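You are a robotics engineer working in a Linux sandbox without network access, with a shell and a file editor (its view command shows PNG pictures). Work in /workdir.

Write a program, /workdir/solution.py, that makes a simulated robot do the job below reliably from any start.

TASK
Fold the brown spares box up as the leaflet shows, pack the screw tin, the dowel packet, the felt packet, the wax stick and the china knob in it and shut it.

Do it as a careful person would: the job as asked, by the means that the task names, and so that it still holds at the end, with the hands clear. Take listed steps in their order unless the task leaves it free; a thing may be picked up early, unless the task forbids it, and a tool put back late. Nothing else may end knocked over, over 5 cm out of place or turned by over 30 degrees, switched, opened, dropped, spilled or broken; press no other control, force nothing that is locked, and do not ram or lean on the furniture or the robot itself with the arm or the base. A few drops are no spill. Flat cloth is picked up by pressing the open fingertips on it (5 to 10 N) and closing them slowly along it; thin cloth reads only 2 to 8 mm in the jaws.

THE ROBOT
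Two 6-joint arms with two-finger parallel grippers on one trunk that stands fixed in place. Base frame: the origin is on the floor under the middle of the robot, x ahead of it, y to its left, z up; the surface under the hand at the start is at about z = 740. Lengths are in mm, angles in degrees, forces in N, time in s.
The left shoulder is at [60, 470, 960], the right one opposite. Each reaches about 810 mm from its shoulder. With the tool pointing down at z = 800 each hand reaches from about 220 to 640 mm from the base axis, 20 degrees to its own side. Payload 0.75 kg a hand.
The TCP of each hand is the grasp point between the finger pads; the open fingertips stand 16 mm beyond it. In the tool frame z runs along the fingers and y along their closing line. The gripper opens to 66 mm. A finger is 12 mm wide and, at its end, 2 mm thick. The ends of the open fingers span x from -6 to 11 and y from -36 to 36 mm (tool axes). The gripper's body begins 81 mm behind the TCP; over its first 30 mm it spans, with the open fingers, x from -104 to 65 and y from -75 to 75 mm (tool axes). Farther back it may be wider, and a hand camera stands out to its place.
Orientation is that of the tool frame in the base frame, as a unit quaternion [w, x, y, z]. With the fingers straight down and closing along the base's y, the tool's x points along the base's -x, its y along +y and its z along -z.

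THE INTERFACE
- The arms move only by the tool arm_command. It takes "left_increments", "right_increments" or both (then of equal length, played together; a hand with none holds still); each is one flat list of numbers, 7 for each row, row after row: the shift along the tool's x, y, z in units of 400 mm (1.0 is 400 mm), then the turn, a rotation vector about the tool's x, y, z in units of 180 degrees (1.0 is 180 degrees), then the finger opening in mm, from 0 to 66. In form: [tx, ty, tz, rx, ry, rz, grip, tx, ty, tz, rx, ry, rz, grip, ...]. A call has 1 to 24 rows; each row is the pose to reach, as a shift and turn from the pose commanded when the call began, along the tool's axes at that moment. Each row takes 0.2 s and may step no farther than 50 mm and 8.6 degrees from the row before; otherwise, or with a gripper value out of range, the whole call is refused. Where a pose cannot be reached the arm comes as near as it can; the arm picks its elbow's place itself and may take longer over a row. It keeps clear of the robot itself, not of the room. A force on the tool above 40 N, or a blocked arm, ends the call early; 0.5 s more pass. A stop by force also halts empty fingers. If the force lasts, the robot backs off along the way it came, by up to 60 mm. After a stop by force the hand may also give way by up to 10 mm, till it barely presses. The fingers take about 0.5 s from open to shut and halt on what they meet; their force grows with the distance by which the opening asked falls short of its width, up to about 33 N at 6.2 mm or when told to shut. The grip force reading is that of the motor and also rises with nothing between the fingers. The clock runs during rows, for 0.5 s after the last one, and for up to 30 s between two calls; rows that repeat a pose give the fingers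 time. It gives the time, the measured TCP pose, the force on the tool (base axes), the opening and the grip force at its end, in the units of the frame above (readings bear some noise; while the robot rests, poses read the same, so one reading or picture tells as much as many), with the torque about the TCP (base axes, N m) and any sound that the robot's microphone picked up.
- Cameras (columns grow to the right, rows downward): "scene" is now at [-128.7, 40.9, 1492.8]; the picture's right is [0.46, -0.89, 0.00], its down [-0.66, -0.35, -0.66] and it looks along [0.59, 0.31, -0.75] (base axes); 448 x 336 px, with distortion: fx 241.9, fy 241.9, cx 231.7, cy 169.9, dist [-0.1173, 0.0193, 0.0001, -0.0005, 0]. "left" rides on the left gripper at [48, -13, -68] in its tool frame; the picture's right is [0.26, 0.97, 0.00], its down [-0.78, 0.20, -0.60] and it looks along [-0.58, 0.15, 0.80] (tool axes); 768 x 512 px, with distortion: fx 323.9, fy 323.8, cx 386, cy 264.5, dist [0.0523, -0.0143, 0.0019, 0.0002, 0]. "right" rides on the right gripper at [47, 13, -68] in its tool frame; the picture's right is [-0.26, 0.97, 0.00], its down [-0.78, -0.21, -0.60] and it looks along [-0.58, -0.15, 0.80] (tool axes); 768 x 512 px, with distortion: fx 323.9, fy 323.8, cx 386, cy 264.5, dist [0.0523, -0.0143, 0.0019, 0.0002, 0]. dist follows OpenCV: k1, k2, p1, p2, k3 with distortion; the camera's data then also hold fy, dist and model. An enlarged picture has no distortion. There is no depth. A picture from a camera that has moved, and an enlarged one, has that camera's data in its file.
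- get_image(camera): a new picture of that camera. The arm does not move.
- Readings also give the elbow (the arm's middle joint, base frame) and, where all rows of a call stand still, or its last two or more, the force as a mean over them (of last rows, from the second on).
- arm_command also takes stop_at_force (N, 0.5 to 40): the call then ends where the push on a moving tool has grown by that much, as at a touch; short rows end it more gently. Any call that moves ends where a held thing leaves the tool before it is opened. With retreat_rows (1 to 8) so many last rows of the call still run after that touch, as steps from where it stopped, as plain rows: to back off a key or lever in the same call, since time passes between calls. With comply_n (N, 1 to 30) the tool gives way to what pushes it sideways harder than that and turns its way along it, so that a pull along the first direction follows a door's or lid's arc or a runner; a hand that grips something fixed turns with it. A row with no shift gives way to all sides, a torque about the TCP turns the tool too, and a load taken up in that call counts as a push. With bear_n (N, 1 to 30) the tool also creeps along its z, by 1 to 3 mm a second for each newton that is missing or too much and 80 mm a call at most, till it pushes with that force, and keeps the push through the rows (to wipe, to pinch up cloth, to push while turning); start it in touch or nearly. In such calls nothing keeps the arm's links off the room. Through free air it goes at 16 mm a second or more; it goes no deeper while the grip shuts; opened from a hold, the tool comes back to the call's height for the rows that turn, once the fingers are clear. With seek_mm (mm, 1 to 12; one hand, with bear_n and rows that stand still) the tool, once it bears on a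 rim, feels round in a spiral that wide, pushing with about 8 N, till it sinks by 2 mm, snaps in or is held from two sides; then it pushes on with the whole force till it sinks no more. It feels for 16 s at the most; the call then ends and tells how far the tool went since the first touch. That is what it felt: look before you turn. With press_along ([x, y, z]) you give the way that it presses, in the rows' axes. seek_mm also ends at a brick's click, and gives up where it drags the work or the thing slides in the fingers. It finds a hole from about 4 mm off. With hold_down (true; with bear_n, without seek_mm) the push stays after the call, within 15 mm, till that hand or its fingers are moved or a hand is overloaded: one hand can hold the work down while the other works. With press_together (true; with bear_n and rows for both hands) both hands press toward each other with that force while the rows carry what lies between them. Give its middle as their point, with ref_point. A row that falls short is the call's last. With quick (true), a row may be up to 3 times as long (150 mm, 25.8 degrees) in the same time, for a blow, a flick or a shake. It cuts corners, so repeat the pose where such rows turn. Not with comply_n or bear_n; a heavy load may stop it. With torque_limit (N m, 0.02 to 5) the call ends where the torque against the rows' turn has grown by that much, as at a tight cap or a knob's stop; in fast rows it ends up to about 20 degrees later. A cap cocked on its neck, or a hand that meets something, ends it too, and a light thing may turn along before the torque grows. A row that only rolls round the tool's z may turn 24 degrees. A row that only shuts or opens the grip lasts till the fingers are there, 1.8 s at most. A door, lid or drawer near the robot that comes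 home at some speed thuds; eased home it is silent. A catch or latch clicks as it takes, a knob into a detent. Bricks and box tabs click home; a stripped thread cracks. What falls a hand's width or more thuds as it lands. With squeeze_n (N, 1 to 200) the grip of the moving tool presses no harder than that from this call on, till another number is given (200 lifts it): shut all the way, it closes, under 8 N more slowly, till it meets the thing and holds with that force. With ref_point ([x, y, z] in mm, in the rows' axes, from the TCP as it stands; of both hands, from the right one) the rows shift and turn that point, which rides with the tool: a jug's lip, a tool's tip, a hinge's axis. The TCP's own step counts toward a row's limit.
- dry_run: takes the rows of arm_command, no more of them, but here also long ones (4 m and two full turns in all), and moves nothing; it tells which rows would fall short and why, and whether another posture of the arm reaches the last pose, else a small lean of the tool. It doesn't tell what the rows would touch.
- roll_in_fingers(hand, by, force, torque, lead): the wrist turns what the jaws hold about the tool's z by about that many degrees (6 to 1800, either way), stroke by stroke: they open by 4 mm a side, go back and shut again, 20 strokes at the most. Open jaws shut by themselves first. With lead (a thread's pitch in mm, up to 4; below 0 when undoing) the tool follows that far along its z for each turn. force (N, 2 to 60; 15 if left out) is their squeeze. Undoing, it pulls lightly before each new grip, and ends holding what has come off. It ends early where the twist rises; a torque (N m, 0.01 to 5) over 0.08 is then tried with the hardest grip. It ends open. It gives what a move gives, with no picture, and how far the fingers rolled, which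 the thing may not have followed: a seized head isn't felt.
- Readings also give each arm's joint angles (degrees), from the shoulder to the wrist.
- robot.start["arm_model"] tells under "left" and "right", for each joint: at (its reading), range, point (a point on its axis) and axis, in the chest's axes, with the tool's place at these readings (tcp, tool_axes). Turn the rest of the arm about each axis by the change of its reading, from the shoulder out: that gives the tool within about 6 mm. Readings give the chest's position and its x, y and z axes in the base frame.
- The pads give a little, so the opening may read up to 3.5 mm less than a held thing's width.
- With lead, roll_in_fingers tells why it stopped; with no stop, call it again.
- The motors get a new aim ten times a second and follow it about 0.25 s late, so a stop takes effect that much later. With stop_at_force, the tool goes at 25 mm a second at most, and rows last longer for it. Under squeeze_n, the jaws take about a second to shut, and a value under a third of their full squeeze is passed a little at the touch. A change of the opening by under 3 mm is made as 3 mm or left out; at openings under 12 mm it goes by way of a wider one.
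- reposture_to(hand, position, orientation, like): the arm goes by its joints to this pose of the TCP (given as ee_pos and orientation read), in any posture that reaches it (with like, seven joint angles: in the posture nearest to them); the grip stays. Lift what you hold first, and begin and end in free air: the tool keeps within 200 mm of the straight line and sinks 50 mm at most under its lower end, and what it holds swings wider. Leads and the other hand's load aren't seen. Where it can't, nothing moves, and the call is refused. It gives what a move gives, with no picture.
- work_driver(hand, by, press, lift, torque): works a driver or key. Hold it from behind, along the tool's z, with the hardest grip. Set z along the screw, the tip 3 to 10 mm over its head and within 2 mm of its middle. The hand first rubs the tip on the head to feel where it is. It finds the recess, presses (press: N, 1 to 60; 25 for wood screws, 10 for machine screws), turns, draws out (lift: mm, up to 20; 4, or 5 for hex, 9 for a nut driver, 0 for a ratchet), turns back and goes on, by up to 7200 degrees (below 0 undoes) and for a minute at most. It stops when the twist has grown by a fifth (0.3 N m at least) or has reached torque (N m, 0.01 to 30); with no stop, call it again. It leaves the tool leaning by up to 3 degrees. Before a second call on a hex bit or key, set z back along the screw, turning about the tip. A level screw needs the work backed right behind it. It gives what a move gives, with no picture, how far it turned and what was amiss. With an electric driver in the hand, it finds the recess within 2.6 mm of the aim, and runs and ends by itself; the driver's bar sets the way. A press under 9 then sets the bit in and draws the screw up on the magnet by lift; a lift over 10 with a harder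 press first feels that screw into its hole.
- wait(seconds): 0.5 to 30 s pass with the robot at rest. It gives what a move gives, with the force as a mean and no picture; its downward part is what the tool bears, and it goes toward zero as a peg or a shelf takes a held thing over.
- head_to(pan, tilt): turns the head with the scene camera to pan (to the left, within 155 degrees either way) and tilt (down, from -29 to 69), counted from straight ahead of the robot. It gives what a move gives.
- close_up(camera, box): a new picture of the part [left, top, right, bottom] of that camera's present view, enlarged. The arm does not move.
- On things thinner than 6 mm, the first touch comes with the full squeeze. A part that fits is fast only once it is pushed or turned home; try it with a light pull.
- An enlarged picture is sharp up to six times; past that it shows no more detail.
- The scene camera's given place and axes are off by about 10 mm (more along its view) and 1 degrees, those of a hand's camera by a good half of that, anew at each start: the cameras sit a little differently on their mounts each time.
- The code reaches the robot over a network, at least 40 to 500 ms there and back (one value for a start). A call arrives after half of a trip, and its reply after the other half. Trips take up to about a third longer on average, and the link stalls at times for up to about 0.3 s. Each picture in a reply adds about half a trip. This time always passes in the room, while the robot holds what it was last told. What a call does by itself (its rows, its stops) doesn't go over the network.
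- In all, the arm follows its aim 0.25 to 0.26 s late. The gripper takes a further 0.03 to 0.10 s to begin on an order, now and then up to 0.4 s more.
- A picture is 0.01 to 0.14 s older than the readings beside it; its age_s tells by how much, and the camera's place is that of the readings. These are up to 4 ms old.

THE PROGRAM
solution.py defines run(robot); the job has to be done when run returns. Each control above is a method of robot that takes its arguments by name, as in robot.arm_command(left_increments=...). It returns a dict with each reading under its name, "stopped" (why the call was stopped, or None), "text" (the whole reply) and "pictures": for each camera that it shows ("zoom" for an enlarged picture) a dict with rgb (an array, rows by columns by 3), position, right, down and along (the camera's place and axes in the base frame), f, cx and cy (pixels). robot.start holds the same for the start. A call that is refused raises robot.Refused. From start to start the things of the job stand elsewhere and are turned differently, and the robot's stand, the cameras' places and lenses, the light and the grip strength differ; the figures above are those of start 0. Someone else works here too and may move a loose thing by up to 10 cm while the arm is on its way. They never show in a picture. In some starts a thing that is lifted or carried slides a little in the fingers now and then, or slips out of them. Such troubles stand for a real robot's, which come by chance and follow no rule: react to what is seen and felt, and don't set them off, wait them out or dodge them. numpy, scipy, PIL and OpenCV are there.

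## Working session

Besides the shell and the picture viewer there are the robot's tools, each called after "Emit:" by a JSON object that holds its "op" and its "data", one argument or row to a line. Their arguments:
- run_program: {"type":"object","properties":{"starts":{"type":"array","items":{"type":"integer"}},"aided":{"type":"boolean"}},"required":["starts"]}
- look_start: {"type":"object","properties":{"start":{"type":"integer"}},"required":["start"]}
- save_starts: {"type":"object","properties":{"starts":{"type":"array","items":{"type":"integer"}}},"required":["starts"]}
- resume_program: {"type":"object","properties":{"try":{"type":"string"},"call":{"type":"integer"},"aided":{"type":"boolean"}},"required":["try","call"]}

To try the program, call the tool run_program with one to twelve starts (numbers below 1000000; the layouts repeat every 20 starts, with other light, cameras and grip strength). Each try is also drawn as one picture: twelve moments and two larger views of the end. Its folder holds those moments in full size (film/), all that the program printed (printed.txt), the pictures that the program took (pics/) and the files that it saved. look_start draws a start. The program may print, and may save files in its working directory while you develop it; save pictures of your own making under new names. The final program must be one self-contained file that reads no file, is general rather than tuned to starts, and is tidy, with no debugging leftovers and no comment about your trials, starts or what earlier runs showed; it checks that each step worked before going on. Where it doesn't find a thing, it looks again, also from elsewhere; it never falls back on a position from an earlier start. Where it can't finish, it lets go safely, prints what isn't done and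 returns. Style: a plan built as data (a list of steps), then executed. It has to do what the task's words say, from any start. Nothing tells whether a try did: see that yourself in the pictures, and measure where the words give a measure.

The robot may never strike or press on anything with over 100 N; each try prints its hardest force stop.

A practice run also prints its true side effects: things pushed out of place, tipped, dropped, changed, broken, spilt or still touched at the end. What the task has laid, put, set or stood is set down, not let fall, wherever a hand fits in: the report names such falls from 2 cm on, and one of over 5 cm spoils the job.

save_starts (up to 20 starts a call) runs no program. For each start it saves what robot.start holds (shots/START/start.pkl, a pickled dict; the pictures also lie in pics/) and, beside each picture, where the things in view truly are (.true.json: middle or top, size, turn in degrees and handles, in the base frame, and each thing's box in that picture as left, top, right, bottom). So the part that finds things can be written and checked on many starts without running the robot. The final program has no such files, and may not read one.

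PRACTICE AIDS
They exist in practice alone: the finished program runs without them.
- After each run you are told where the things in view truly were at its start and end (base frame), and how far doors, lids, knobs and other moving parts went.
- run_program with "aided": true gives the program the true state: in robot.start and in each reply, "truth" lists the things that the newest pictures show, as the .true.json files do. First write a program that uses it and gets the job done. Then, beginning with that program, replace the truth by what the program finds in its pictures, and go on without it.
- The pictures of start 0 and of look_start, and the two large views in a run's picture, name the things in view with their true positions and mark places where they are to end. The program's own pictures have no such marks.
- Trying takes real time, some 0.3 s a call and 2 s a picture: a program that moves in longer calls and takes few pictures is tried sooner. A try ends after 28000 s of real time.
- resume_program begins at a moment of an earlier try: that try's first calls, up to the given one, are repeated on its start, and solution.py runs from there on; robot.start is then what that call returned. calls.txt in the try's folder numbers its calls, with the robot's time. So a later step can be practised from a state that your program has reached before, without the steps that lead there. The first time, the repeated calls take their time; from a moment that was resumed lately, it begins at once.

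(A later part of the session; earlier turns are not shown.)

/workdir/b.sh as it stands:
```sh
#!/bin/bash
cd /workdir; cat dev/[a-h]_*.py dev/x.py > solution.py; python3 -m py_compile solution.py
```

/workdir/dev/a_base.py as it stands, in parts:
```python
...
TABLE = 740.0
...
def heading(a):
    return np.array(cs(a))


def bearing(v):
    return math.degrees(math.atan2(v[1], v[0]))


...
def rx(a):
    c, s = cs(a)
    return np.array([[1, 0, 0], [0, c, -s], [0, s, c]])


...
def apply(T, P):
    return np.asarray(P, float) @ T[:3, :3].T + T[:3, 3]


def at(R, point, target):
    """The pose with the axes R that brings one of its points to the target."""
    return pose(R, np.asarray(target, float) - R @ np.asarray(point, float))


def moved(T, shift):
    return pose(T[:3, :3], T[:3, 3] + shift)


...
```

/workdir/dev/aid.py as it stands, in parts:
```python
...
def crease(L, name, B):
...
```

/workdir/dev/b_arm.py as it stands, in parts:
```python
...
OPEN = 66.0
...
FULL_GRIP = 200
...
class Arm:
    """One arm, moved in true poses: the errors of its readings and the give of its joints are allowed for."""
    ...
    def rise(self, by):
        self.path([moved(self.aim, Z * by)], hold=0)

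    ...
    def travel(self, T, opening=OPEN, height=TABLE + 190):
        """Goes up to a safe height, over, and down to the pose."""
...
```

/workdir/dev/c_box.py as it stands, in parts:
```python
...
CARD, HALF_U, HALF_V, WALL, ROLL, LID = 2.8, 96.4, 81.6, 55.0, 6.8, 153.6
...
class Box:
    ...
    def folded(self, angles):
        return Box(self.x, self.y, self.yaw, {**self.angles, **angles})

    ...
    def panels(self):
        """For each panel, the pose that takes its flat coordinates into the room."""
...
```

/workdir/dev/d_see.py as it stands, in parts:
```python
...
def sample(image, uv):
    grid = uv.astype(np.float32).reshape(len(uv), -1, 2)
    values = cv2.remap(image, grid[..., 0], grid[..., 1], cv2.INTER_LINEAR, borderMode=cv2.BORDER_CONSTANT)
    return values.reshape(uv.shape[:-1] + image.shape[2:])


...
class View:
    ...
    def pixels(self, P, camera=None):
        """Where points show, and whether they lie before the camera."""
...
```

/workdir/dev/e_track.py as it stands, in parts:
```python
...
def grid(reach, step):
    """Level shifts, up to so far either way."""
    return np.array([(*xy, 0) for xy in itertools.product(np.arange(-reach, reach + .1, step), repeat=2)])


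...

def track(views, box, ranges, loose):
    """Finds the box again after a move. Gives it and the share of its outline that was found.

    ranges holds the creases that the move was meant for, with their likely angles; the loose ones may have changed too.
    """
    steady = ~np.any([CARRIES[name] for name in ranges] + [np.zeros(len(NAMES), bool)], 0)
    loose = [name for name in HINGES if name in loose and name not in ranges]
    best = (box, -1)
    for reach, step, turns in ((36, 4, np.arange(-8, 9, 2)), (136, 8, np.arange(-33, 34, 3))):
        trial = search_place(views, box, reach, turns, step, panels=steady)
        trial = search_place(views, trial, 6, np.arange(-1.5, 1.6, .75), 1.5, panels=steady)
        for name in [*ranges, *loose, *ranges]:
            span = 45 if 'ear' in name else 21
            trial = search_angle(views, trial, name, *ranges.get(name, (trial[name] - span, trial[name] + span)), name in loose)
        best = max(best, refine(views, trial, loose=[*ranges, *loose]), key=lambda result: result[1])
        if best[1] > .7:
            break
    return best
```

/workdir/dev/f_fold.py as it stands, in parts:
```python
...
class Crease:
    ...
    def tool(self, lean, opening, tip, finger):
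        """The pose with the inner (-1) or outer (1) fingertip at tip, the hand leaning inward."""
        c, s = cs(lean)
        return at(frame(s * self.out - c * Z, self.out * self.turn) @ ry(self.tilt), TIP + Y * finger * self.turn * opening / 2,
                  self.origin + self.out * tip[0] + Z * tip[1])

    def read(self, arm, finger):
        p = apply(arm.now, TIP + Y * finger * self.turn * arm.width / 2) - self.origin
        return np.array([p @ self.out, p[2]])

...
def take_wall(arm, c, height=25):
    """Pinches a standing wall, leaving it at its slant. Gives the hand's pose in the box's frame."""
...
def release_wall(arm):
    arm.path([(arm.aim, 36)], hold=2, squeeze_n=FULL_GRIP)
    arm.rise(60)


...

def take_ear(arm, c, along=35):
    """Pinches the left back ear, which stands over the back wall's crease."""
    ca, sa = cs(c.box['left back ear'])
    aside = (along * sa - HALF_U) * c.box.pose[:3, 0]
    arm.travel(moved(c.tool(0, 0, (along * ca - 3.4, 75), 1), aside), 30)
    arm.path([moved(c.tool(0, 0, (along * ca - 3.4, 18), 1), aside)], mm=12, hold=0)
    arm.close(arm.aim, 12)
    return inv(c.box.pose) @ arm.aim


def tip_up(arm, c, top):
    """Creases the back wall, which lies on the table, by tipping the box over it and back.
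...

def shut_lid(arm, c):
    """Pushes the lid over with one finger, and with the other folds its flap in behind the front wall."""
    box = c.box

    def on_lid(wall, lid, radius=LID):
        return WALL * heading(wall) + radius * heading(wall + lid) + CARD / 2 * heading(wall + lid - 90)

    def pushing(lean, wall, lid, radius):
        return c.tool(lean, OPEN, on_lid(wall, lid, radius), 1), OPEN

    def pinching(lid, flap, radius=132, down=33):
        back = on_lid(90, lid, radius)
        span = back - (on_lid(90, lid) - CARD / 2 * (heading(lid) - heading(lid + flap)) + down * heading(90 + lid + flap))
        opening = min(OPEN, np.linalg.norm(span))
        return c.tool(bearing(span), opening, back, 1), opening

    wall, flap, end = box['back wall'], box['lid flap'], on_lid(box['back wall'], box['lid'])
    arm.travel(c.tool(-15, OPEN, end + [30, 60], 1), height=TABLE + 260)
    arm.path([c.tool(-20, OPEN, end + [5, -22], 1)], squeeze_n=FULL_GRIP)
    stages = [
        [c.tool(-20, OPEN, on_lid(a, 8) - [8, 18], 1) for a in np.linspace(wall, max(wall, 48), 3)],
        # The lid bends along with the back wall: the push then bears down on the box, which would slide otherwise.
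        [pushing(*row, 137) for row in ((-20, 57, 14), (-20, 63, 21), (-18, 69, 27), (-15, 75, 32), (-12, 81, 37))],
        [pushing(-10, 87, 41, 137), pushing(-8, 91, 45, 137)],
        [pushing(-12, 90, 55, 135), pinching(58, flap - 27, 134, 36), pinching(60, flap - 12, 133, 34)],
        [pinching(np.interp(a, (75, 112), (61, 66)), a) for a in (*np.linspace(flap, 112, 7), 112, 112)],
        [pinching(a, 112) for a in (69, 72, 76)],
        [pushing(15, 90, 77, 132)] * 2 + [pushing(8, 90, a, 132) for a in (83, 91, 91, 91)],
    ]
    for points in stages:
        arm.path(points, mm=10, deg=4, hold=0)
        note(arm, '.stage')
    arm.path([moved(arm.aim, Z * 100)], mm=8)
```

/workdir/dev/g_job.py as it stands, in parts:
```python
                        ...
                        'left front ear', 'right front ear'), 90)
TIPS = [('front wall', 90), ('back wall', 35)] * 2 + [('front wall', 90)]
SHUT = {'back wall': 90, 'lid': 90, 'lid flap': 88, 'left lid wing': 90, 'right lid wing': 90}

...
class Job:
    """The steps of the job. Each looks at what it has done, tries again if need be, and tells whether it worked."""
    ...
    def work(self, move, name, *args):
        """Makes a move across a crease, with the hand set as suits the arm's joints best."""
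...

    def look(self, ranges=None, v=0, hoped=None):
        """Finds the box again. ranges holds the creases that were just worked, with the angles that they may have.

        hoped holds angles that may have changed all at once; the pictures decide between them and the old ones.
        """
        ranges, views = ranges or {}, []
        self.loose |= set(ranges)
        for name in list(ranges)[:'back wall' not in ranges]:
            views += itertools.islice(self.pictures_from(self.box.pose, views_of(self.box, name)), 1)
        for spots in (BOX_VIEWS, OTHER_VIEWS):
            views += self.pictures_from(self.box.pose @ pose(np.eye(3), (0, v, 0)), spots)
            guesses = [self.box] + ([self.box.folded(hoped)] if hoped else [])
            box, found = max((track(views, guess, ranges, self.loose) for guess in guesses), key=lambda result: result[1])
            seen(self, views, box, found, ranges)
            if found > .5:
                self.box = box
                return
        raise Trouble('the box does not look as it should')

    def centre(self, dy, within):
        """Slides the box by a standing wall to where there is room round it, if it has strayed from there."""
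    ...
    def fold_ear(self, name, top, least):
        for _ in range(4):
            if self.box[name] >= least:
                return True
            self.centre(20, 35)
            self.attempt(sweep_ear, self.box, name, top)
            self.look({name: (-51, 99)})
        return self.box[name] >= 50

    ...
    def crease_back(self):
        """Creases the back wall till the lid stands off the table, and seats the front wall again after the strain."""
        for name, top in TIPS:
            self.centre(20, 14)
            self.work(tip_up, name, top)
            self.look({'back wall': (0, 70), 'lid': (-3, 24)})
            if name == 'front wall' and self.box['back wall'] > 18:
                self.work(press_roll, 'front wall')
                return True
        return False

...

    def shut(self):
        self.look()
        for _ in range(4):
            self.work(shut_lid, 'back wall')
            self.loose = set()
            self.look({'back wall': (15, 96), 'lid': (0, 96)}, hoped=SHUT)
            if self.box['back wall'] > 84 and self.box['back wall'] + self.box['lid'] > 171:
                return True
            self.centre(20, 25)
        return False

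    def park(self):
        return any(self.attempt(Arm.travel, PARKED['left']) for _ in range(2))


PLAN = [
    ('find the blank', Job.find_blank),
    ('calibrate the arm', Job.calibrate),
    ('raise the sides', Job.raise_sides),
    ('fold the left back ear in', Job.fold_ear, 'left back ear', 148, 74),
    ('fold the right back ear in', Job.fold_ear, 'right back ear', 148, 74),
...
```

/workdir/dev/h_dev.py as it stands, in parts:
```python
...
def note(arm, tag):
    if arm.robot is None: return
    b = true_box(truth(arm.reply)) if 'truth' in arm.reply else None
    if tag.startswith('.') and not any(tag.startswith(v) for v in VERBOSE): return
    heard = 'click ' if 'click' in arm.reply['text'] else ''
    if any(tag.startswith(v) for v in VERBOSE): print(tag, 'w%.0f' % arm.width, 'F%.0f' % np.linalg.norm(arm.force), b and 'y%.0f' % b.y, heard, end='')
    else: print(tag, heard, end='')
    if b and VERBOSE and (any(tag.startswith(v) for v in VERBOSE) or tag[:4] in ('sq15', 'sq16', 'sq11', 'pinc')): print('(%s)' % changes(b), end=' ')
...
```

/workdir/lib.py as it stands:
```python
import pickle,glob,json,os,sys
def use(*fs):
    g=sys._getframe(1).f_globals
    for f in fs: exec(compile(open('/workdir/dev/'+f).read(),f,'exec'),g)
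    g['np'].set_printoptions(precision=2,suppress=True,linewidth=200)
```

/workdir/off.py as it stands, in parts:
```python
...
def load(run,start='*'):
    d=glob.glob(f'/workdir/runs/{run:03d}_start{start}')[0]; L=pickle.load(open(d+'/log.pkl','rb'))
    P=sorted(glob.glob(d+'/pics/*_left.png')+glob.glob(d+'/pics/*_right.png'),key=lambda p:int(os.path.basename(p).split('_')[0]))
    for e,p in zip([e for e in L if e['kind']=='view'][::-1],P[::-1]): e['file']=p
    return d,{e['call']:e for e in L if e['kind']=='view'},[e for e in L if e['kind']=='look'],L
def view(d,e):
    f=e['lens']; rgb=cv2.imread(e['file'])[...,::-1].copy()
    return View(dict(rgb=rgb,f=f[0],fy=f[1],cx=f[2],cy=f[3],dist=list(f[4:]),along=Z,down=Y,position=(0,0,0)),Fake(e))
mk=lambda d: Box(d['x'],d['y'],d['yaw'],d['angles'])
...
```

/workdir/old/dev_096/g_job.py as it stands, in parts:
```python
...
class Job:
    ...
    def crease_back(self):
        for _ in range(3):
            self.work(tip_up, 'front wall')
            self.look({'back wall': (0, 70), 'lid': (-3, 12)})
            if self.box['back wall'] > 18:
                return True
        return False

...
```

```bash
cd /workdir; cat > dev/x.py <<'E'
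RESUME=('101_start30',23); STOP=None; VERBOSE=['.s']; MAXLOOK=2
_path=Arm.path
TR=[0]
def path(self, points, **kw):
    if not TR[0] or self.robot is None: return _path(self, points, **kw)
    for p in points:
        _path(self, [p], **kw); note(self, '.s')
    print()
Arm.path=path
_sl=shut_lid
def shut_lid(arm,c):
    TR[0]=1
    try: _sl(arm,c)
    finally: TR[0]=0
E
./b.sh
```

```text
(no output)
```

Emit:
{"op": "resume_program", "data": {
  "try": "101_start30",
  "call": 1573,
  "aided": true
}}

```text
start 30: the program ran to its end; ended at 2471 s after 61 calls; force stops 1, the hardest at 48 N; side effects: none; picture: runs/102_start30/film.png
truly, at the start (base frame, mm): brown spares box middle [448.0, 405.0, 741.0], turned -8.0 degrees; screw tin middle [403.0, -66.0, 753.0], turned 92.0 degrees; brown spares box inside top [448.0, 407.0, 743.0], turned -8.0 degrees; dowel packet middle [495.0, -38.0, 753.0], turned 98.0 degrees; felt packet middle [403.0, 19.0, 752.0], turned 84.0 degrees; wax stick middle [491.0, 78.0, 752.0], turned 87.0 degrees; china knob middle [398.0, 97.0, 756.0], turned 92.0 degrees; flat grey tray middle [447.0, 18.0, 745.0], turned 92.0 degrees; brown spares box front wall middle [432.0, 297.0, 741.0], turned to -0.0 degrees (shut 90.0, open 0.0); brown spares box left side middle [325.0, 423.0, 741.0], turned to 0.0 degrees (shut 90.0, open 0.0); brown spares box wall top middle [427.0, 266.0, 741.0], turned to -0.0 degrees (shut 90.0, open 0.0); brown spares box left front ear middle [309.0, 317.0, 741.0], turned to -0.0 degrees (shut 90.0, open 0.0); brown spares box inner wall middle [423.0, 236.0, 741.0], turned to -0.0 degrees (shut 90.0, open 0.0); brown spares box back wall middle [464.0, 513.0,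 741.0], turned to -0.0 degrees (shut 90.0, open 0.0); brown spares box right side middle [571.0, 387.0, 741.0], turned to 0.0 degrees (shut 90.0, open 0.0); brown spares box left back ear middle [341.0, 530.0, 741.0], turned to 0.0 degrees (shut 90.0, open 0.0)
truly, at the end (base frame, mm): brown spares box middle [445.0, 424.0, 741.0], turned -1.0 degrees; screw tin middle [407.0, 462.0, 753.0], turned 45.0 degrees; brown spares box inside top [445.0, 426.0, 743.0], turned -1.0 degrees; dowel packet middle [492.0, 460.0, 752.0], turned 89.0 degrees; felt packet middle [403.0, 388.0, 751.0], turned 88.0 degrees; wax stick middle [448.0, 426.0, 751.0], turned 90.0 degrees; china knob middle [490.0, 380.0, 755.0], turned 47.0 degrees; brown spares box wall top middle [443.0, 346.0, 796.0], turned to 93.3 degrees (shut 90.0, open 0.0); brown spares box front wall middle [443.0, 342.0, 769.0], turned to 89.5 degrees (shut 90.0, open 0.0); brown spares box inner wall middle [444.0, 349.0, 769.0], turned to 86.0 degrees (shut 90.0, open 0.0); brown spares box right side middle [542.0, 422.0, 769.0], turned to 89.5 degrees (shut 90.0, open 0.0); brown spares box left side middle [348.0, 426.0, 769.0], turned to 89.9 degrees (shut 90.0, open 0.0); brown spares box right back ear middle [514.0, 504.0, 769.0], turned to 85.4 degrees (shut 90.0, open 0.0); brown spares box left back ear middle [379.0, 506.0, 769.0], turned to 85.9 degrees (shut 90.0, open 0.0); brown spares box back wall middle [447.0, 528.0, 758.0], turned to 36.7 degrees (shut 90.0, open 0.0); brown spares box right lid wing middle [539.0, 594.0, 843.0], turned to 92.1 degrees (shut 90.0, open 0.0)
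truly, parts that move: brown spares box front wall turns from 90 (shut) to 0 (open) degrees: -0 at the start, -1.1 to 113.5 on the way, 89.5 at the end; brown spares box left side turns from 90 (shut) to 0 (open) degrees: 0 at the start, 0 to 153 on the way, 89.9 at the end; brown spares box wall top turns from 90 (shut) to 0 (open) degrees: -0 at the start, -0 to 153 on the way, 93.3 at the end; brown spares box left front ear turns from 90 (shut) to 0 (open) degrees: -0 at the start, -52 to 152.3 on the way, 89.6 at the end; brown spares box inner wall turns from 90 (shut) to 0 (open) degrees: -0 at the start, -2.3 to 108.7 on the way, 86 at the end; brown spares box back wall turns from 90 (shut) to 0 (open) degrees: -0 at the start, -3.5 to 90.5 on the way, 36.7 at the end; brown spares box right side turns from 90 (shut) to 0 (open) degrees: 0 at the start, 0 to 152.2 on the way, 89.5 at the end; brown spares box left back ear turns from 90 (shut) to 0 (open) degrees: 0 at the start, -52 to 132.7 on the way, 85.9 at the end

23@1573 >| .s w66 F1 y441 () 
.s w66 F1 y441 () 
.s w66 F1 y441 () 
.s w66 F5 y440 () .s w66 F4 y440 (bw=41) .s w66 F4 y440 (rbe=87 bw=51 ld=2) 
.stage w66 F4 y440 () .s w66 F4 y440 (lbe=88 bw=64) .s w66 F4 y440 (bw=73 ld=6) .s w66 F4 y440 (bw=82) .s w66 F3 y439 (rbe=90 bw=90 ld=9) .s w66 F4 y420 (ld=14) 
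.stage w66 F4 y420 () .s w66 F2 y384 (ld=11) .s w66 F14 y384 (ld=21) 
.stage w66 F14 y384 () Backing off: stopped in row 2 (left hand): the force on the tool passed its limit at 48 N (the readings are from after the stop); the commanded pose is now the measured one
>bw=37 ld=4 B+1-95+1| RAISED stop
FAILED shut the lid
```

```bash
cd /workdir; cp dev/f_fold.py old/f_fold_101.py; python3 - <<'E'
s=open('dev/f_fold.py').read()
i=s.index('def shut_lid')
s=s[:i]+'''def shut_lid(arm, c):
    """Raises the lid with one finger, and with the other bends its flap and leads it in behind the front wall.

    From the upright on, the second finger bears down on the flap: the box would slide away otherwise.
    """
    def on_lid(wall, lid, radius=LID):
        return WALL * heading(wall) + radius * heading(wall + lid) + CARD / 2 * heading(wall + lid - 90)

    def pushing(lean, wall, lid, radius):
        return c.tool(lean, OPEN, on_lid(wall, lid, radius), 1), OPEN

    def pinching(wall, lid, flap, radius=132, down=33):
        back, normal = on_lid(wall, lid, radius), wall + lid - 90
        corner = on_lid(wall, lid) - CARD / 2 * (heading(normal) - heading(normal + flap))
        span = back - corner - down * heading(wall + lid + flap)
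        opening = min(OPEN, np.linalg.norm(span))
        return c.tool(bearing(span), opening, back, 1), opening

    wall, lid, flap = (c.box[name] for name in ('back wall', 'lid', 'lid flap'))
    end, bent = on_lid(wall, lid), lid + 12
    upright = max(wall, 92 - bent)
    arm.travel(c.tool(-15, OPEN, end + [30, 60], 1), height=TABLE + 260)
    arm.path([c.tool(-20, OPEN, end + [5, -22], 1)], squeeze_n=FULL_GRIP)
    stages = [
        [c.tool(-20, OPEN, on_lid(a, lid + 6) - [8, 18], 1) for a in np.linspace(wall, max(wall, 48 - lid), 3)],
        [pushing(lean, max(wall, upright - short), bent, 138) for lean, short in ((-22, 22), (-34, 11), (-44, 0))],
        [pinching(upright, bent, flap - 16, 139, 38), pinching(upright, bent, flap, 139, 35)],
        [pinching(upright, bent + 4, 90, 138)],
        [pinching(upright + (90 - upright) * f ** 3, bent + 4 + (57 - bent) * f, 95, 138 - 6 * f) for f in np.linspace(.2, 1, 5)],
        [pinching(90, *row) for row in ((63, 101), (64.5, 107), (66, 112), (66, 112))],
        [pinching(90, a, 112) for a in (69, 72, 76)],
        [pushing(15, 90, 77, 132)] * 2 + [pushing(8, 90, a, 132) for a in (83, 91, 91, 91)],
    ]
    for points in stages:
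        arm.path(points, mm=10, deg=4, hold=0)
        note(arm, '.stage')
    arm.path([moved(arm.aim, Z * 100)], mm=8)
'''
open('dev/f_fold.py','w').write(s)
E
./b.sh
```

```text
(no output)
```

Emit:
{"op": "resume_program", "data": {
  "try": "101_start30",
  "call": 1573,
  "aided": true
}}

```text
start 30: the program ran to its end; ended at 2463 s after 58 calls; force stops 0; side effects: none; picture: runs/103_start30/film.png
truly, at the start (base frame, mm): brown spares box middle [448.0, 405.0, 741.0], turned -8.0 degrees; screw tin middle [403.0, -66.0, 753.0], turned 92.0 degrees; brown spares box inside top [448.0, 407.0, 743.0], turned -8.0 degrees; dowel packet middle [495.0, -38.0, 753.0], turned 98.0 degrees; felt packet middle [403.0, 19.0, 752.0], turned 84.0 degrees; wax stick middle [491.0, 78.0, 752.0], turned 87.0 degrees; china knob middle [398.0, 97.0, 756.0], turned 92.0 degrees; flat grey tray middle [447.0, 18.0, 745.0], turned 92.0 degrees; brown spares box front wall middle [432.0, 297.0, 741.0], turned to -0.0 degrees (shut 90.0, open 0.0); brown spares box left side middle [325.0, 423.0, 741.0], turned to 0.0 degrees (shut 90.0, open 0.0); brown spares box wall top middle [427.0, 266.0, 741.0], turned to -0.0 degrees (shut 90.0, open 0.0); brown spares box left front ear middle [309.0, 317.0, 741.0], turned to -0.0 degrees (shut 90.0, open 0.0); brown spares box inner wall middle [423.0, 236.0, 741.0], turned to -0.0 degrees (shut 90.0, open 0.0); brown spares box back wall middle [464.0, 513.0, 741.0], turned to -0.0 degrees (shut 90.0, open 0.0); brown spares box right side middle [571.0, 387.0, 741.0], turned to 0.0 degrees (shut 90.0, open 0.0); brown spares box left back ear middle [341.0, 530.0, 741.0], turned to 0.0 degrees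 (shut 90.0, open 0.0)
truly, at the end (base frame, mm): brown spares box left lid wing middle [352.0, 437.0, 773.0], turned to 88.2 degrees (shut 90.0, open 0.0); brown spares box lid middle [444.0, 436.0, 795.0], turned to 93.4 degrees (shut 90.0, open 0.0); brown spares box left side middle [348.0, 433.0, 769.0], turned to 89.9 degrees (shut 90.0, open 0.0); brown spares box back wall middle [447.0, 512.0, 769.0], turned to 88.1 degrees (shut 90.0, open 0.0); brown spares box wall top middle [441.0, 351.0, 796.0], turned to 92.3 degrees (shut 90.0, open 0.0); brown spares box lid flap middle [441.0, 359.0, 770.0], turned to 86.5 degrees (shut 90.0, open 0.0); brown spares box inner wall middle [441.0, 355.0, 769.0], turned to 86.9 degrees (shut 90.0, open 0.0); brown spares box front wall middle [441.0, 348.0, 769.0], turned to 89.5 degrees (shut 90.0, open 0.0); brown spares box right lid wing middle [536.0, 430.0, 773.0], turned to 91.4 degrees (shut 90.0, open 0.0); brown spares box right side middle [541.0, 426.0, 769.0], turned to 89.5 degrees (shut 90.0, open 0.0)
truly, parts that move: brown spares box front wall turns from 90 (shut) to 0 (open) degrees: -0 at the start, -0 to 89.5 on the way, 89.5 at the end; brown spares box left side turns from 90 (shut) to 0 (open) degrees: 0 at the start, 0 to 90.2 on the way, 89.9 at the end; brown spares box wall top turns from 90 (shut) to 0 (open) degrees: -0 at the start, -0 to 92.3 on the way, 92.3 at the end; brown spares box left front ear turns from 90 (shut) to 0 (open) degrees: -0 at the start, -0 to -0 on the way, -0 at the end; brown spares box inner wall turns from 90 (shut) to 0 (open) degrees: -0 at the start, -0 to 87 on the way, 86.9 at the end; brown spares box back wall turns from 90 (shut) to 0 (open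) degrees: -0 at the start, -0 to 90.4 on the way, 88.1 at the end; brown spares box right side turns from 90 (shut) to 0 (open) degrees: 0 at the start, 0 to 89.5 on the way, 89.5 at the end; brown spares box left back ear turns from 90 (shut) to 0 (open) degrees: 0 at the start, 0 to 90 on the way, 89.5 at the end

23@1573 >| .s w66 F2 y441 () 
.s w66 F1 y441 () 
.s w66 F2 y441 () 
.s w66 F6 y440 () .s w66 F5 y440 (bw=40) .s w66 F3 y440 (rbe=87 bw=50 ld=2) 
.stage w66 F3 y440 () .s w66 F3 y440 (lbe=88 bw=63) .s w66 F4 y440 (bw=72 ld=6) .s w66 F1 y440 (bw=82) 
.stage w66 F1 y440 () .s w49 F3 y440 () .s w43 F5 y439 (lf=73) 
.stage w43 F5 y439 () .s w37 F4 y439 (ld=9 lf=93) 
.stage w37 F4 y439 () .s w37 F4 y439 (rbe=90 bw=90 lf=100) .s w38 F3 y439 (ld=18 lf=103) .s w38 F4 y439 (ld=30 lf=106) .s w38 F3 y439 (ld=43) .s w41 F3 y439 (ld=60 lf=94) 
.stage w41 F3 y439 () .s w38 F4 y439 (ld=63 lf=98) .s w36 F2 y439 (bw=87 ld=68) .s w36 F3 y439 (ld=71 lf=100) .s w36 F3 y439 () 
.stage w36 F3 y439 () .s w36 F2 y440 () .s w36 F4 y440 (ld=76) .s w36 F3 y442 (ld=79) 
.stage w36 F3 y442 () .s w64 F3 y437 (lf=94) .s w64 F3 y437 () .s w66 F3 y437 (ld=86) .s w66 F4 y437 (ld=93 lf=87) .s w66 F1 y437 () .s w66 F2 y437 () 
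.stage w66 F2 y437 () .s w66 F2 y437 () 
>bw=88 ld=90 ERR lf:71/86| 
24@1630 
25@1631
```

```bash
cd /workdir; cat off.py; cat t30.py | head -40; cat dev/d_see.py | head -90
```

```text
from lib import *; use('a_base.py','b_arm.py','c_box.py','d_see.py','e_track.py','e_zparts.py'); import time
SHORT = {n: ''.join(w[0] for w in n.split()) + ('d' if n == 'lid' else '') for n in NAMES}
class Fake(Arm):
    def __init__(s,e): s.name=e['hand']; s.offset,s.shift,s.mount,s.q,s.width=e['offset'],e['shift'],e['mount'],e['q'],e['width']
def load(run,start='*'):
    d=glob.glob(f'/workdir/runs/{run:03d}_start{start}')[0]; L=pickle.load(open(d+'/log.pkl','rb'))
    P=sorted(glob.glob(d+'/pics/*_left.png')+glob.glob(d+'/pics/*_right.png'),key=lambda p:int(os.path.basename(p).split('_')[0]))
    for e,p in zip([e for e in L if e['kind']=='view'][::-1],P[::-1]): e['file']=p
    return d,{e['call']:e for e in L if e['kind']=='view'},[e for e in L if e['kind']=='look'],L
def view(d,e):
    f=e['lens']; rgb=cv2.imread(e['file'])[...,::-1].copy()
    return View(dict(rgb=rgb,f=f[0],fy=f[1],cx=f[2],cy=f[3],dist=list(f[4:]),along=Z,down=Y,position=(0,0,0)),Fake(e))
mk=lambda d: Box(d['x'],d['y'],d['yaw'],d['angles'])
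def draw(v,boxes,cols=((255,0,0),(0,160,255))):
    im=v.rgb.copy()
    for b,c in zip(boxes,cols):
        for p in seen_edges(v,b)[2]: cv2.circle(im,tuple(int(round(a)) for a in p),1,c,-1)
    return im
def show(ims,out='v/m.png',cols=3,w=512):
    ims=[cv2.resize(i,(w,int(w*i.shape[0]/i.shape[1])),interpolation=cv2.INTER_AREA) for i in ims]
    while len(ims)%cols: ims.append(ims[0]*0)
    cv2.imwrite(out,np.vstack([np.hstack(ims[i:i+cols]) for i in range(0,len(ims),cols)])[...,::-1])
def diff(b,t,seen=None,lim=3):
    return '%.0f %.0f %.1f '%(b.x-t.x,b.y-t.y,b.yaw-t.yaw)+' '.join('%s%s %.0f/%.0f'%(SHORT[n],'' if seen is None or n in seen else '?',b[n],t[n]) for n in HINGES if abs(b[n]-t[n])>lim)
from off import *
SHUT = {'back wall': 90, 'lid': 90, 'lid flap': 88, 'left lid wing': 90, 'right lid wing': 90}
for s in (22,24,25,29,30,31,32,33):
    d,V,K,L=load(97,s); k=K[-1]; vs=[view(d,V[c]) for c in k['calls']]; b=mk(K[-2]['est']); out=''
    for g in (b,b.folded(SHUT)):
        e,q=track(vs,g,{'back wall': (15, 96), 'lid': (0, 96)},set()); out+=' | q%.2f bw%.0f ld%.0f'%(q,e['back wall'],e['lid'])
    print(s,out)
# ---------------------------------------------------------------- pictures

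def blurred(image, sigma):
    return cv2.GaussianBlur(image, (0, 0), sigma)


def sample(image, uv):
    grid = uv.astype(np.float32).reshape(len(uv), -1, 2)
    values = cv2.remap(image, grid[..., 0], grid[..., 1], cv2.INTER_LINEAR, borderMode=cv2.BORDER_CONSTANT)
    return values.reshape(uv.shape[:-1] + image.shape[2:])


def finger_corners(width, sign, back):
    """The corners, in the tool frame, of a finger's last so many mm."""
    half = width / 2 + .04
    return np.array([[x, sign * y, 16 - d] for d in (0, back) for x, y in (
        (8.4 + .2 * d, half + 1.63 + .44 * d), (8.4 + .2 * d, half + .098 * d),
        (-1.7 - .356 * d, half + .098 * d), (-1.7 - .356 * d, half + 1.63 + .44 * d))])


class View:
    """A picture with the pose of its camera. For a hand's camera that pose follows from the arm's calibration."""

    def __init__(self, picture, arm=None):
        self.rgb, self.arm = picture['rgb'], arm
        self.lens = (picture['f'], picture.get('fy', picture['f']), picture['cx'], picture['cy'], *picture['dist'][:4])
        self.given = pose(frame(picture['along'], picture['down']), picture['position'])
        self.correction = np.zeros(6)
        self.log = np.log(blurred(self.rgb.astype(np.float32), .8) + 12)
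        covered = cv2.morphologyEx((self.rgb.max(2) < 75).astype(np.uint8), cv2.MORPH_OPEN, np.ones((15, 15), np.uint8))
        if arm:
            self.q, self.width = arm.q.copy(), arm.width
            self.cover_fingers(covered)
        self.clear = 1 - cv2.dilate(covered, np.ones((9, 9), np.uint8)).astype(np.float32)
        self.maps = {0: self.edge_maps()}

    @property
    def camera(self):
        return (self.arm.true(self.q) @ self.arm.mount if self.arm else self.given) @ nudge(self.correction)

    def pixels(self, P, camera=None):
        """Where points show, and whether they lie before the camera."""
        P = apply(inv(self.camera if camera is None else camera), P)
        fx, fy, cx, cy, k1, k2, p1, p2 = self.lens
        z = np.maximum(P[..., 2], 1.0)
        x, y = P[..., 0] / z, P[..., 1] / z
        r = np.minimum(x * x + y * y, 2.6)
        k = 1 + k1 * r + k2 * r * r
        uv = np.stack([fx * (x * k + 2 * p1 * x * y + p2 * (r + 2 * x * x)) + cx,
                       fy * (y * k + p1 * (r + 2 * y * y) + 2 * p2 * x * y) + cy], -1)
        return np.clip(uv, -3000, 3000)

    def cover_fingers(self, covered):
        for sign in (-1, 1):
            knuckle = np.array([[x, sign * (self.width / 2 + y), z] for y in (4, 27)
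                                for x, z in ((22, -36), (30, -48), (-24, -40), (-28, -60), (26, -58))])
            for C in (finger_corners(self.width, sign, 55), knuckle):
                P = np.concatenate([C + (c - C) * f for c in C for f in (0, .25, .5)])
                P = P[apply(inv(self.arm.mount), P)[:, 2] > 8]
                cv2.fillConvexPoly(covered, cv2.convexHull(self.pixels(P, self.arm.mount).astype(np.int32)), 1)

    def edge_maps(self):
        """Smoothed fields of the sharp edges: from card toward table, and (as doubled angles) of any kind."""
        fine, soft = (np.stack([cv2.Sobel(blurred(self.log, sigma), cv2.CV_32F, *order, scale=1 / 8)
                                for order in ((1, 0), (0, 1))], 2) for sigma in (.7, 4))

        def weight(strength, wide, faint):
            sharp = np.maximum(strength - .8 * wide, 0)
            return (sharp ** 2 / (sharp ** 2 + faint ** 2) / (strength + 1e-6))[..., None]
        less_brown = np.float32([-1, .72, .38])
        outline = fine @ less_brown * weight(*(np.linalg.norm(g @ less_brown, axis=2) for g in (fine, soft)), .004)
        gx, gy = fine[:, :, 0], fine[:, :, 1]
        strength, wide = (np.sqrt((g * g).sum((2, 3))) for g in (fine, soft))
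        doubled = np.dstack([dot(gx, gx) - dot(gy, gy), 2 * dot(gx, gy)]) / (strength[..., None] + 1e-6)
        lines = doubled * weight(strength, wide, .016)
        return np.dstack([outline, lines]) * self.clear[..., None]

    def smoothed(self, sigma):
        if sigma not in self.maps:
            self.maps[sigma] = blurred(self.maps[0], sigma) * math.hypot(1, sigma / 1.2)
        return self.maps[sigma]

    def nearest_edge(self, uv, normal, reach, signed):
        """For each point, how far along its normal the likeliest edge lies, and whether there is one."""
        steps = np.arange(-reach - 2, reach + 2.1, .5)
        line = uv[:, None] + normal[:, None] * steps[:, None]
        slope = 2 * gaussian_filter1d(sample(self.log, line), 1.5, axis=1, order=1)
        strength = np.where(signed[:, None], slope @ [-2.5, 1.8, 1], np.linalg.norm(slope, axis=2) / 1.8)
        strength[cv2.erode(sample(self.clear, line), np.ones((1, 9), np.uint8)) < 1] = 0
        peak = (strength > np.roll(strength, 1, 1)) & (strength >= np.roll(strength, -1, 1)) & (np.abs(steps) <= reach)
```

```bash
cd /workdir; cat > t34.py <<'E'
from off import *
from multiprocessing import Pool
SHUT = {'back wall': 90, 'lid': 90, 'lid flap': 88, 'left lid wing': 90, 'right lid wing': 90}
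def plain(views, box):
    P=apply(box.pose,np.array([(u,v,WALL+2) for u in np.arange(-80,81,4) for v in np.arange(-62,63,4)],float)); out=[]
    for v in views:
        uv=v.pixels(P); ok=sample(v.clear,uv)>.99
        if ok.sum()<300: out.append(np.nan); continue
        c=sample(v.log,uv)[ok]; c=c-c.mean(1,keepdims=True); d=np.linalg.norm(c-np.median(c,0),axis=1)
        out.append(((d>.2).mean()))
    return out
def one(a):
    r,s,i=a
    d,V,K,L=load(r,s); k=K[i]; vs=[view(d,V[c]) for c in k['calls']]; b=mk(k['prior']); out=''; t=k['true']['angles']
    for g in (b,b.folded({'back wall':42,'lid':25}),b.folded(SHUT)):
        e,q=track(vs,g,{'back wall': (15, 96), 'lid': (0, 96)},set()); out+=' | q%.2f bw%.0f ld%.0f'%(q,e['back wall'],e['lid'])
    return '%d %d true %.0f %.0f %s  colour %s'%(r,s,t['back wall'],t['lid'],out,np.round(plain(vs,e),3))
jobs=[(97,s,-1) for s in (22,24,25,29,30,31,32,33)]+[(101,s,-1) for s in (135,121,30,32,123,155,141,150)]+[(101,32,-3),(102,30,-1),(103,30,-1)]
with Pool(6) as p:
    for o in p.imap(one,jobs): print(o)
E
nproc; time python3 t34.py
```

```text
2
97 22 true 88 92  | q0.73 bw87 ld88 | q0.73 bw87 ld88 | q0.73 bw86 ld88  colour [0. 0. 0.]
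97 24 true 88 93  | q0.73 bw87 ld87 | q0.67 bw88 ld71 | q0.73 bw87 ld87  colour [0. 0. 0.]
97 25 true 89 92  | q0.74 bw88 ld87 | q0.73 bw89 ld87 | q0.74 bw88 ld87  colour [0. 0. 0.]
97 29 true 34 9  | q0.59 bw88 ld89 | q0.66 bw26 ld20 | q0.59 bw88 ld89  colour [0.31 0.16 0.24]
97 30 true 35 12  | q0.60 bw89 ld87 | q0.71 bw29 ld20 | q0.60 bw89 ld87  colour [0.3  0.17 0.23]
97 31 true 88 93  | q0.76 bw87 ld88 | q0.76 bw87 ld88 | q0.75 bw87 ld88  colour [0. 0. 0.]
97 32 true 88 92  | q0.74 bw88 ld87 | q0.74 bw88 ld87 | q0.74 bw88 ld87  colour [0. 0. 0.]
97 33 true 88 92  | q0.75 bw87 ld87 | q0.74 bw88 ld87 | q0.75 bw87 ld87  colour [0. 0. 0.]
101 135 true 88 93  | q0.71 bw88 ld87 | q0.71 bw88 ld87 | q0.74 bw87 ld88  colour [0. 0. 0.]
101 121 true 88 93  | q0.72 bw86 ld93 | q0.69 bw88 ld87 | q0.73 bw87 ld87  colour [0. 0. 0.]
101 30 true 41 26  | q0.45 bw53 ld5 | q0.79 bw42 ld26 | q0.58 bw90 ld88  colour [0.36 0.01 0.23]
101 32 true 88 93  | q0.71 bw86 ld88 | q0.71 bw86 ld88 | q0.74 bw87 ld88  colour [0. 0. 0.]
101 123 true 44 25  | q0.49 bw56 ld0 | q0.75 bw43 ld26 | q0.53 bw90 ld87  colour [0.37 0.02 0.23]
101 155 true 88 92  | q0.69 bw87 ld90 | q0.69 bw87 ld90 | q0.74 bw87 ld88  colour [0. 0. 0.]
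101 141 true 88 93  | q0.69 bw87 ld88 | q0.69 bw87 ld88 | q0.73 bw87 ld88  colour [0. 0. 0.]
101 150 true 88 93  | q0.67 bw87 ld90 | q0.66 bw88 ld87 | q0.73 bw87 ld87  colour [0. 0. 0.]
101 32 true 39 13  | q0.74 bw40 ld11 | q0.79 bw32 ld21 | q0.67 bw89 ld87  colour [0.33 0.18 0.2 ]
102 30 true 37 5  | q0.87 bw37 ld4 | q0.69 bw28 ld16 | q0.67 bw90 ld87  colour [0.33 0.17 0.22]
103 30 true 88 93  | q0.75 bw88 ld90 | q0.75 bw88 ld90 | q0.73 bw87 ld88  colour [0. 0. 0.]
real	0m54.995s
user	1m43.954s
sys	0m1.086s
```

```bash
cd /workdir; python3 - <<'E'
import re
s=open('dev/f_fold.py').read()
i,j=s.index('def take_ear'),s.index('def shut_lid')
s=s[:i]+'''def tip_up(arm, c):
    """Creases the back wall, which lies on the table, by tipping the box over it and back.

    The box levers the fingers apart, so they take the front wall at its foot.
    """
    hold = take_wall(arm, c, 8)
    arm.path([(arm.aim, 0)], squeeze_n=FULL_GRIP)
    hinge = np.array([0, HALF_V, 0])
    way = [c.box.pose @ at(rx(-a), hinge, hinge - Z * min(3, .15 * a)) @ hold for a in range(0, 91, 5)]
    arm.path(way[1:], hold=0)
    arm.path(way[::-1])
    release_wall(arm)


def on_lid(wall, lid, radius=LID):
    """A point on the lid's outer face, in the plane across the back wall's crease."""
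    return WALL * heading(wall) + radius * heading(wall + lid) + CARD / 2 * heading(wall + lid - 90)


'''+s[j:]
s=s.replace('''    def on_lid(wall, lid, radius=LID):
        return WALL * heading(wall) + radius * heading(wall + lid) + CARD / 2 * heading(wall + lid - 90)

''','')
s=s.replace("((63, 101), (64.5, 107), (66, 112), (66, 112))","((63, 103), (64.5, 110), (66, 117), (66, 117))").replace("pinching(90, a, 112) for a in (69, 72, 76)","pinching(90, a, 117) for a in (69, 72, 76)")
s+='''

def press_lid(arm, c):
    """Presses a lid home whose flap is behind the front wall already."""
    arm.travel(c.tool(8, OPEN, on_lid(90, min(c.box['lid'], 88) - 10, 132), 1))
    arm.path([c.tool(8, OPEN, on_lid(90, 91, 132), 1)], mm=8, hold=3)
    arm.rise(60)
'''
open('dev/f_fold.py','w').write(s)

s=open('dev/e_track.py').read()
s=s.replace('''def track(views''','''def shows_through(views, box):
    """Whether other colours than the card's show where the lid is taken to cover the box."""
    if box['back wall'] + box['lid'] < 150:
        return False
    for view in views:
        uv = view.pixels(apply(box.panels()['lid'], grid(60, 4) + (0, 213, 0)))
        colours = sample(view.log, uv)[sample(view.clear, uv) > .99]
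        hues = colours - colours.mean(1, keepdims=True)
        if len(hues) > 300 and (np.linalg.norm(hues - np.median(hues, 0), axis=1) > .2).mean() > .08:
            return True
    return False


def track(views''')
s=s.replace('''            break
    return best
''','''            break
    return (box, 0) if shows_through(views, best[0]) else best
''')
open('dev/e_track.py','w').write(s)

s=open('dev/g_job.py').read()
s=s.replace("TIPS = [('front wall', 90), ('back wall', 35)] * 2 + [('front wall', 90)]\n","AJAR = {'back wall': 42, 'lid': 25}\n")
s=s.replace("def look(self, ranges=None, v=0, hoped=None):","def look(self, ranges=None, v=0, guesses=()):")
s=s.replace("        hoped holds angles that may have changed all at once; the pictures decide between them and the old ones.","        Each guess holds angles that may have changed all at once; the pictures decide between them and the old ones.")
s=s.replace('''            guesses = [self.box] + ([self.box.folded(hoped)] if hoped else [])
            box, found = max((track(views, guess, ranges, self.loose) for guess in guesses), key=lambda result: result[1])
''','''            box, found = max((track(views, self.box.folded(guess), ranges, self.loose) for guess in ({}, *guesses)),
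                             key=lambda result: result[1])
''')
s=s.replace('''        for name, top in TIPS:
            self.centre(20, 14)
            self.work(tip_up, name, top)
''','''        for _ in range(4):
            self.centre(20, 14)
            self.work(tip_up, 'front wall')
''').replace("if name == 'front wall' and self.box['back wall'] > 18:","if self.box['back wall'] > 18:")
i,j=s.index("    def shut(self)"),s.index("    def park")
s=s[:i]+'''    def shut(self):
        self.look()
        for _ in range(5):
            if self.box['back wall'] + self.box['lid'] > 160:
                self.work(press_lid, 'back wall')
            else:
                self.centre(20, 45)
                self.work(shut_lid, 'back wall')
            self.loose = set()
            self.look({'back wall': (15, 96), 'lid': (0, 96)}, guesses=(AJAR, SHUT))
            if self.box['back wall'] > 84 and self.box['back wall'] + self.box['lid'] > 171:
                return True
        return False

'''+s[j:]
open('dev/g_job.py','w').write(s)
E
cat > dev/x.py <<'E'
RESUME=('101_start30',23); STOP=None; VERBOSE=['.s']
_park=Job.park
def park(job):
    job.work(press_lid,'back wall'); job.look({'back wall': (15, 96), 'lid': (0, 96)}, guesses=(AJAR, SHUT)); return _park(job)
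PLAN[-1]=('park',park)
E
./b.sh; sed -i 's/^def plain/def plain_/; s/np.round(plain(vs,e),3)/shows_through(vs,mk(k["true"]).folded(SHUT))/' t34.py; python3 t34.py
```

```text
97 22 true 88 92  | q0.73 bw87 ld88 | q0.73 bw87 ld88 | q0.73 bw86 ld88  colour False
97 24 true 88 93  | q0.73 bw87 ld87 | q0.67 bw88 ld71 | q0.73 bw87 ld87  colour False
97 25 true 89 92  | q0.74 bw88 ld87 | q0.73 bw89 ld87 | q0.74 bw88 ld87  colour False
97 29 true 34 9  | q0.00 bw90 ld90 | q0.66 bw26 ld20 | q0.00 bw90 ld90  colour True
97 30 true 35 12  | q0.00 bw90 ld90 | q0.71 bw29 ld20 | q0.00 bw90 ld90  colour True
97 31 true 88 93  | q0.76 bw87 ld88 | q0.76 bw87 ld88 | q0.75 bw87 ld88  colour False
97 32 true 88 92  | q0.74 bw88 ld87 | q0.74 bw88 ld87 | q0.74 bw88 ld87  colour False
97 33 true 88 92  | q0.75 bw87 ld87 | q0.74 bw88 ld87 | q0.75 bw87 ld87  colour False
101 135 true 88 93  | q0.71 bw88 ld87 | q0.71 bw88 ld87 | q0.74 bw87 ld88  colour False
101 121 true 88 93  | q0.72 bw86 ld93 | q0.69 bw88 ld87 | q0.73 bw87 ld87  colour False
101 30 true 41 26  | q0.45 bw53 ld5 | q0.79 bw42 ld26 | q0.00 bw90 ld90  colour True
101 32 true 88 93  | q0.71 bw86 ld88 | q0.71 bw86 ld88 | q0.74 bw87 ld88  colour False
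101 123 true 44 25  | q0.49 bw56 ld0 | q0.75 bw43 ld26 | q0.00 bw90 ld90  colour True
101 155 true 88 92  | q0.69 bw87 ld90 | q0.69 bw87 ld90 | q0.74 bw87 ld88  colour False
101 141 true 88 93  | q0.69 bw87 ld88 | q0.69 bw87 ld88 | q0.73 bw87 ld88  colour False
101 150 true 88 93  | q0.67 bw87 ld90 | q0.66 bw88 ld87 | q0.73 bw87 ld87  colour False
101 32 true 39 13  | q0.74 bw40 ld11 | q0.79 bw32 ld21 | q0.00 bw90 ld90  colour True
102 30 true 37 5  | q0.87 bw37 ld4 | q0.69 bw28 ld16 | q0.00 bw90 ld90  colour True
103 30 true 88 93  | q0.75 bw88 ld90 | q0.75 bw88 ld90 | q0.73 bw87 ld88  colour False
```

Emit:
{"op": "resume_program", "data": {
  "try": "101_start30",
  "call": 1573,
  "aided": true
}}

```text
start 30: the program ran to its end; ended at 2475 s after 56 calls; force stops 0; side effects: none; picture: runs/104_start30/film.png
truly, at the start (base frame, mm): brown spares box middle [448.0, 405.0, 741.0], turned -8.0 degrees; screw tin middle [403.0, -66.0, 753.0], turned 92.0 degrees; brown spares box inside top [448.0, 407.0, 743.0], turned -8.0 degrees; dowel packet middle [495.0, -38.0, 753.0], turned 98.0 degrees; felt packet middle [403.0, 19.0, 752.0], turned 84.0 degrees; wax stick middle [491.0, 78.0, 752.0], turned 87.0 degrees; china knob middle [398.0, 97.0, 756.0], turned 92.0 degrees; flat grey tray middle [447.0, 18.0, 745.0], turned 92.0 degrees; brown spares box front wall middle [432.0, 297.0, 741.0], turned to -0.0 degrees (shut 90.0, open 0.0); brown spares box left side middle [325.0, 423.0, 741.0], turned to 0.0 degrees (shut 90.0, open 0.0); brown spares box wall top middle [427.0, 266.0, 741.0], turned to -0.0 degrees (shut 90.0, open 0.0); brown spares box left front ear middle [309.0, 317.0, 741.0], turned to -0.0 degrees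 (shut 90.0, open 0.0); brown spares box inner wall middle [423.0, 236.0, 741.0], turned to -0.0 degrees (shut 90.0, open 0.0); brown spares box back wall middle [464.0, 513.0, 741.0], turned to -0.0 degrees (shut 90.0, open 0.0); brown spares box right side middle [571.0, 387.0, 741.0], turned to 0.0 degrees (shut 90.0, open 0.0); brown spares box left back ear middle [341.0, 530.0, 741.0], turned to 0.0 degrees (shut 90.0, open 0.0)
truly, at the end (base frame, mm): brown spares box left lid wing middle [351.0, 444.0, 774.0], turned to 88.1 degrees (shut 90.0, open 0.0); brown spares box lid middle [444.0, 444.0, 795.0], turned to 93.4 degrees (shut 90.0, open 0.0); brown spares box left side middle [347.0, 440.0, 769.0], turned to 89.9 degrees (shut 90.0, open 0.0); brown spares box back wall middle [447.0, 519.0, 769.0], turned to 87.8 degrees (shut 90.0, open 0.0); brown spares box wall top middle [441.0, 358.0, 796.0], turned to 92.3 degrees (shut 90.0, open 0.0); brown spares box lid flap middle [441.0, 367.0, 770.0], turned to 86.4 degrees (shut 90.0, open 0.0); brown spares box inner wall middle [441.0, 362.0, 769.0], turned to 86.9 degrees (shut 90.0, open 0.0); brown spares box front wall middle [441.0, 355.0, 769.0], turned to 89.5 degrees (shut 90.0, open 0.0); brown spares box right lid wing middle [535.0, 438.0, 774.0], turned to 91.5 degrees (shut 90.0, open 0.0); brown spares box right side middle [540.0, 434.0, 769.0], turned to 89.5 degrees (shut 90.0, open 0.0)
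truly, parts that move: brown spares box front wall turns from 90 (shut) to 0 (open) degrees: -0 at the start, -0 to 89.5 on the way, 89.5 at the end; brown spares box left side turns from 90 (shut) to 0 (open) degrees: 0 at the start, 0 to 90.2 on the way, 89.9 at the end; brown spares box wall top turns from 90 (shut) to 0 (open) degrees: -0 at the start, -0 to 92.3 on the way, 92.3 at the end; brown spares box left front ear turns from 90 (shut) to 0 (open) degrees: -0 at the start, -0 to -0 on the way, -0 at the end; brown spares box inner wall turns from 90 (shut) to 0 (open) degrees: -0 at the start, -0 to 87 on the way, 86.9 at the end; brown spares box back wall turns from 90 (shut) to 0 (open) degrees: -0 at the start, -0 to 90.4 on the way, 87.8 at the end; brown spares box right side turns from 90 (shut) to 0 (open) degrees: 0 at the start, 0 to 89.5 on the way, 89.5 at the end; brown spares box left back ear turns from 90 (shut) to 0 (open) degrees: 0 at the start, 0 to 89.5 on the way, 89.5 at the end

23@1573 >| .stage w66 F4 y440 (rbe=87 bw=49 ld=2) .stage w66 F2 y440 (lbe=89 bw=82 ld=7) .stage w44 F3 y439 (lf=72) .stage w38 F3 y439 (rbe=89 lf=92) .stage w38 F4 y439 (bw=90 ld=60 lf=97) .stage w33 F3 y441 (bw=85 ld=71 lf=104) .stage w33 F4 y444 (ld=80) .stage w64 F4 y445 (ld=93 lf=87) >bw=87 ld=91 ERR lf:71/87| 
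24@1611 >bw=88 ld=91 ERR lf:71/86| 
25@1629
```

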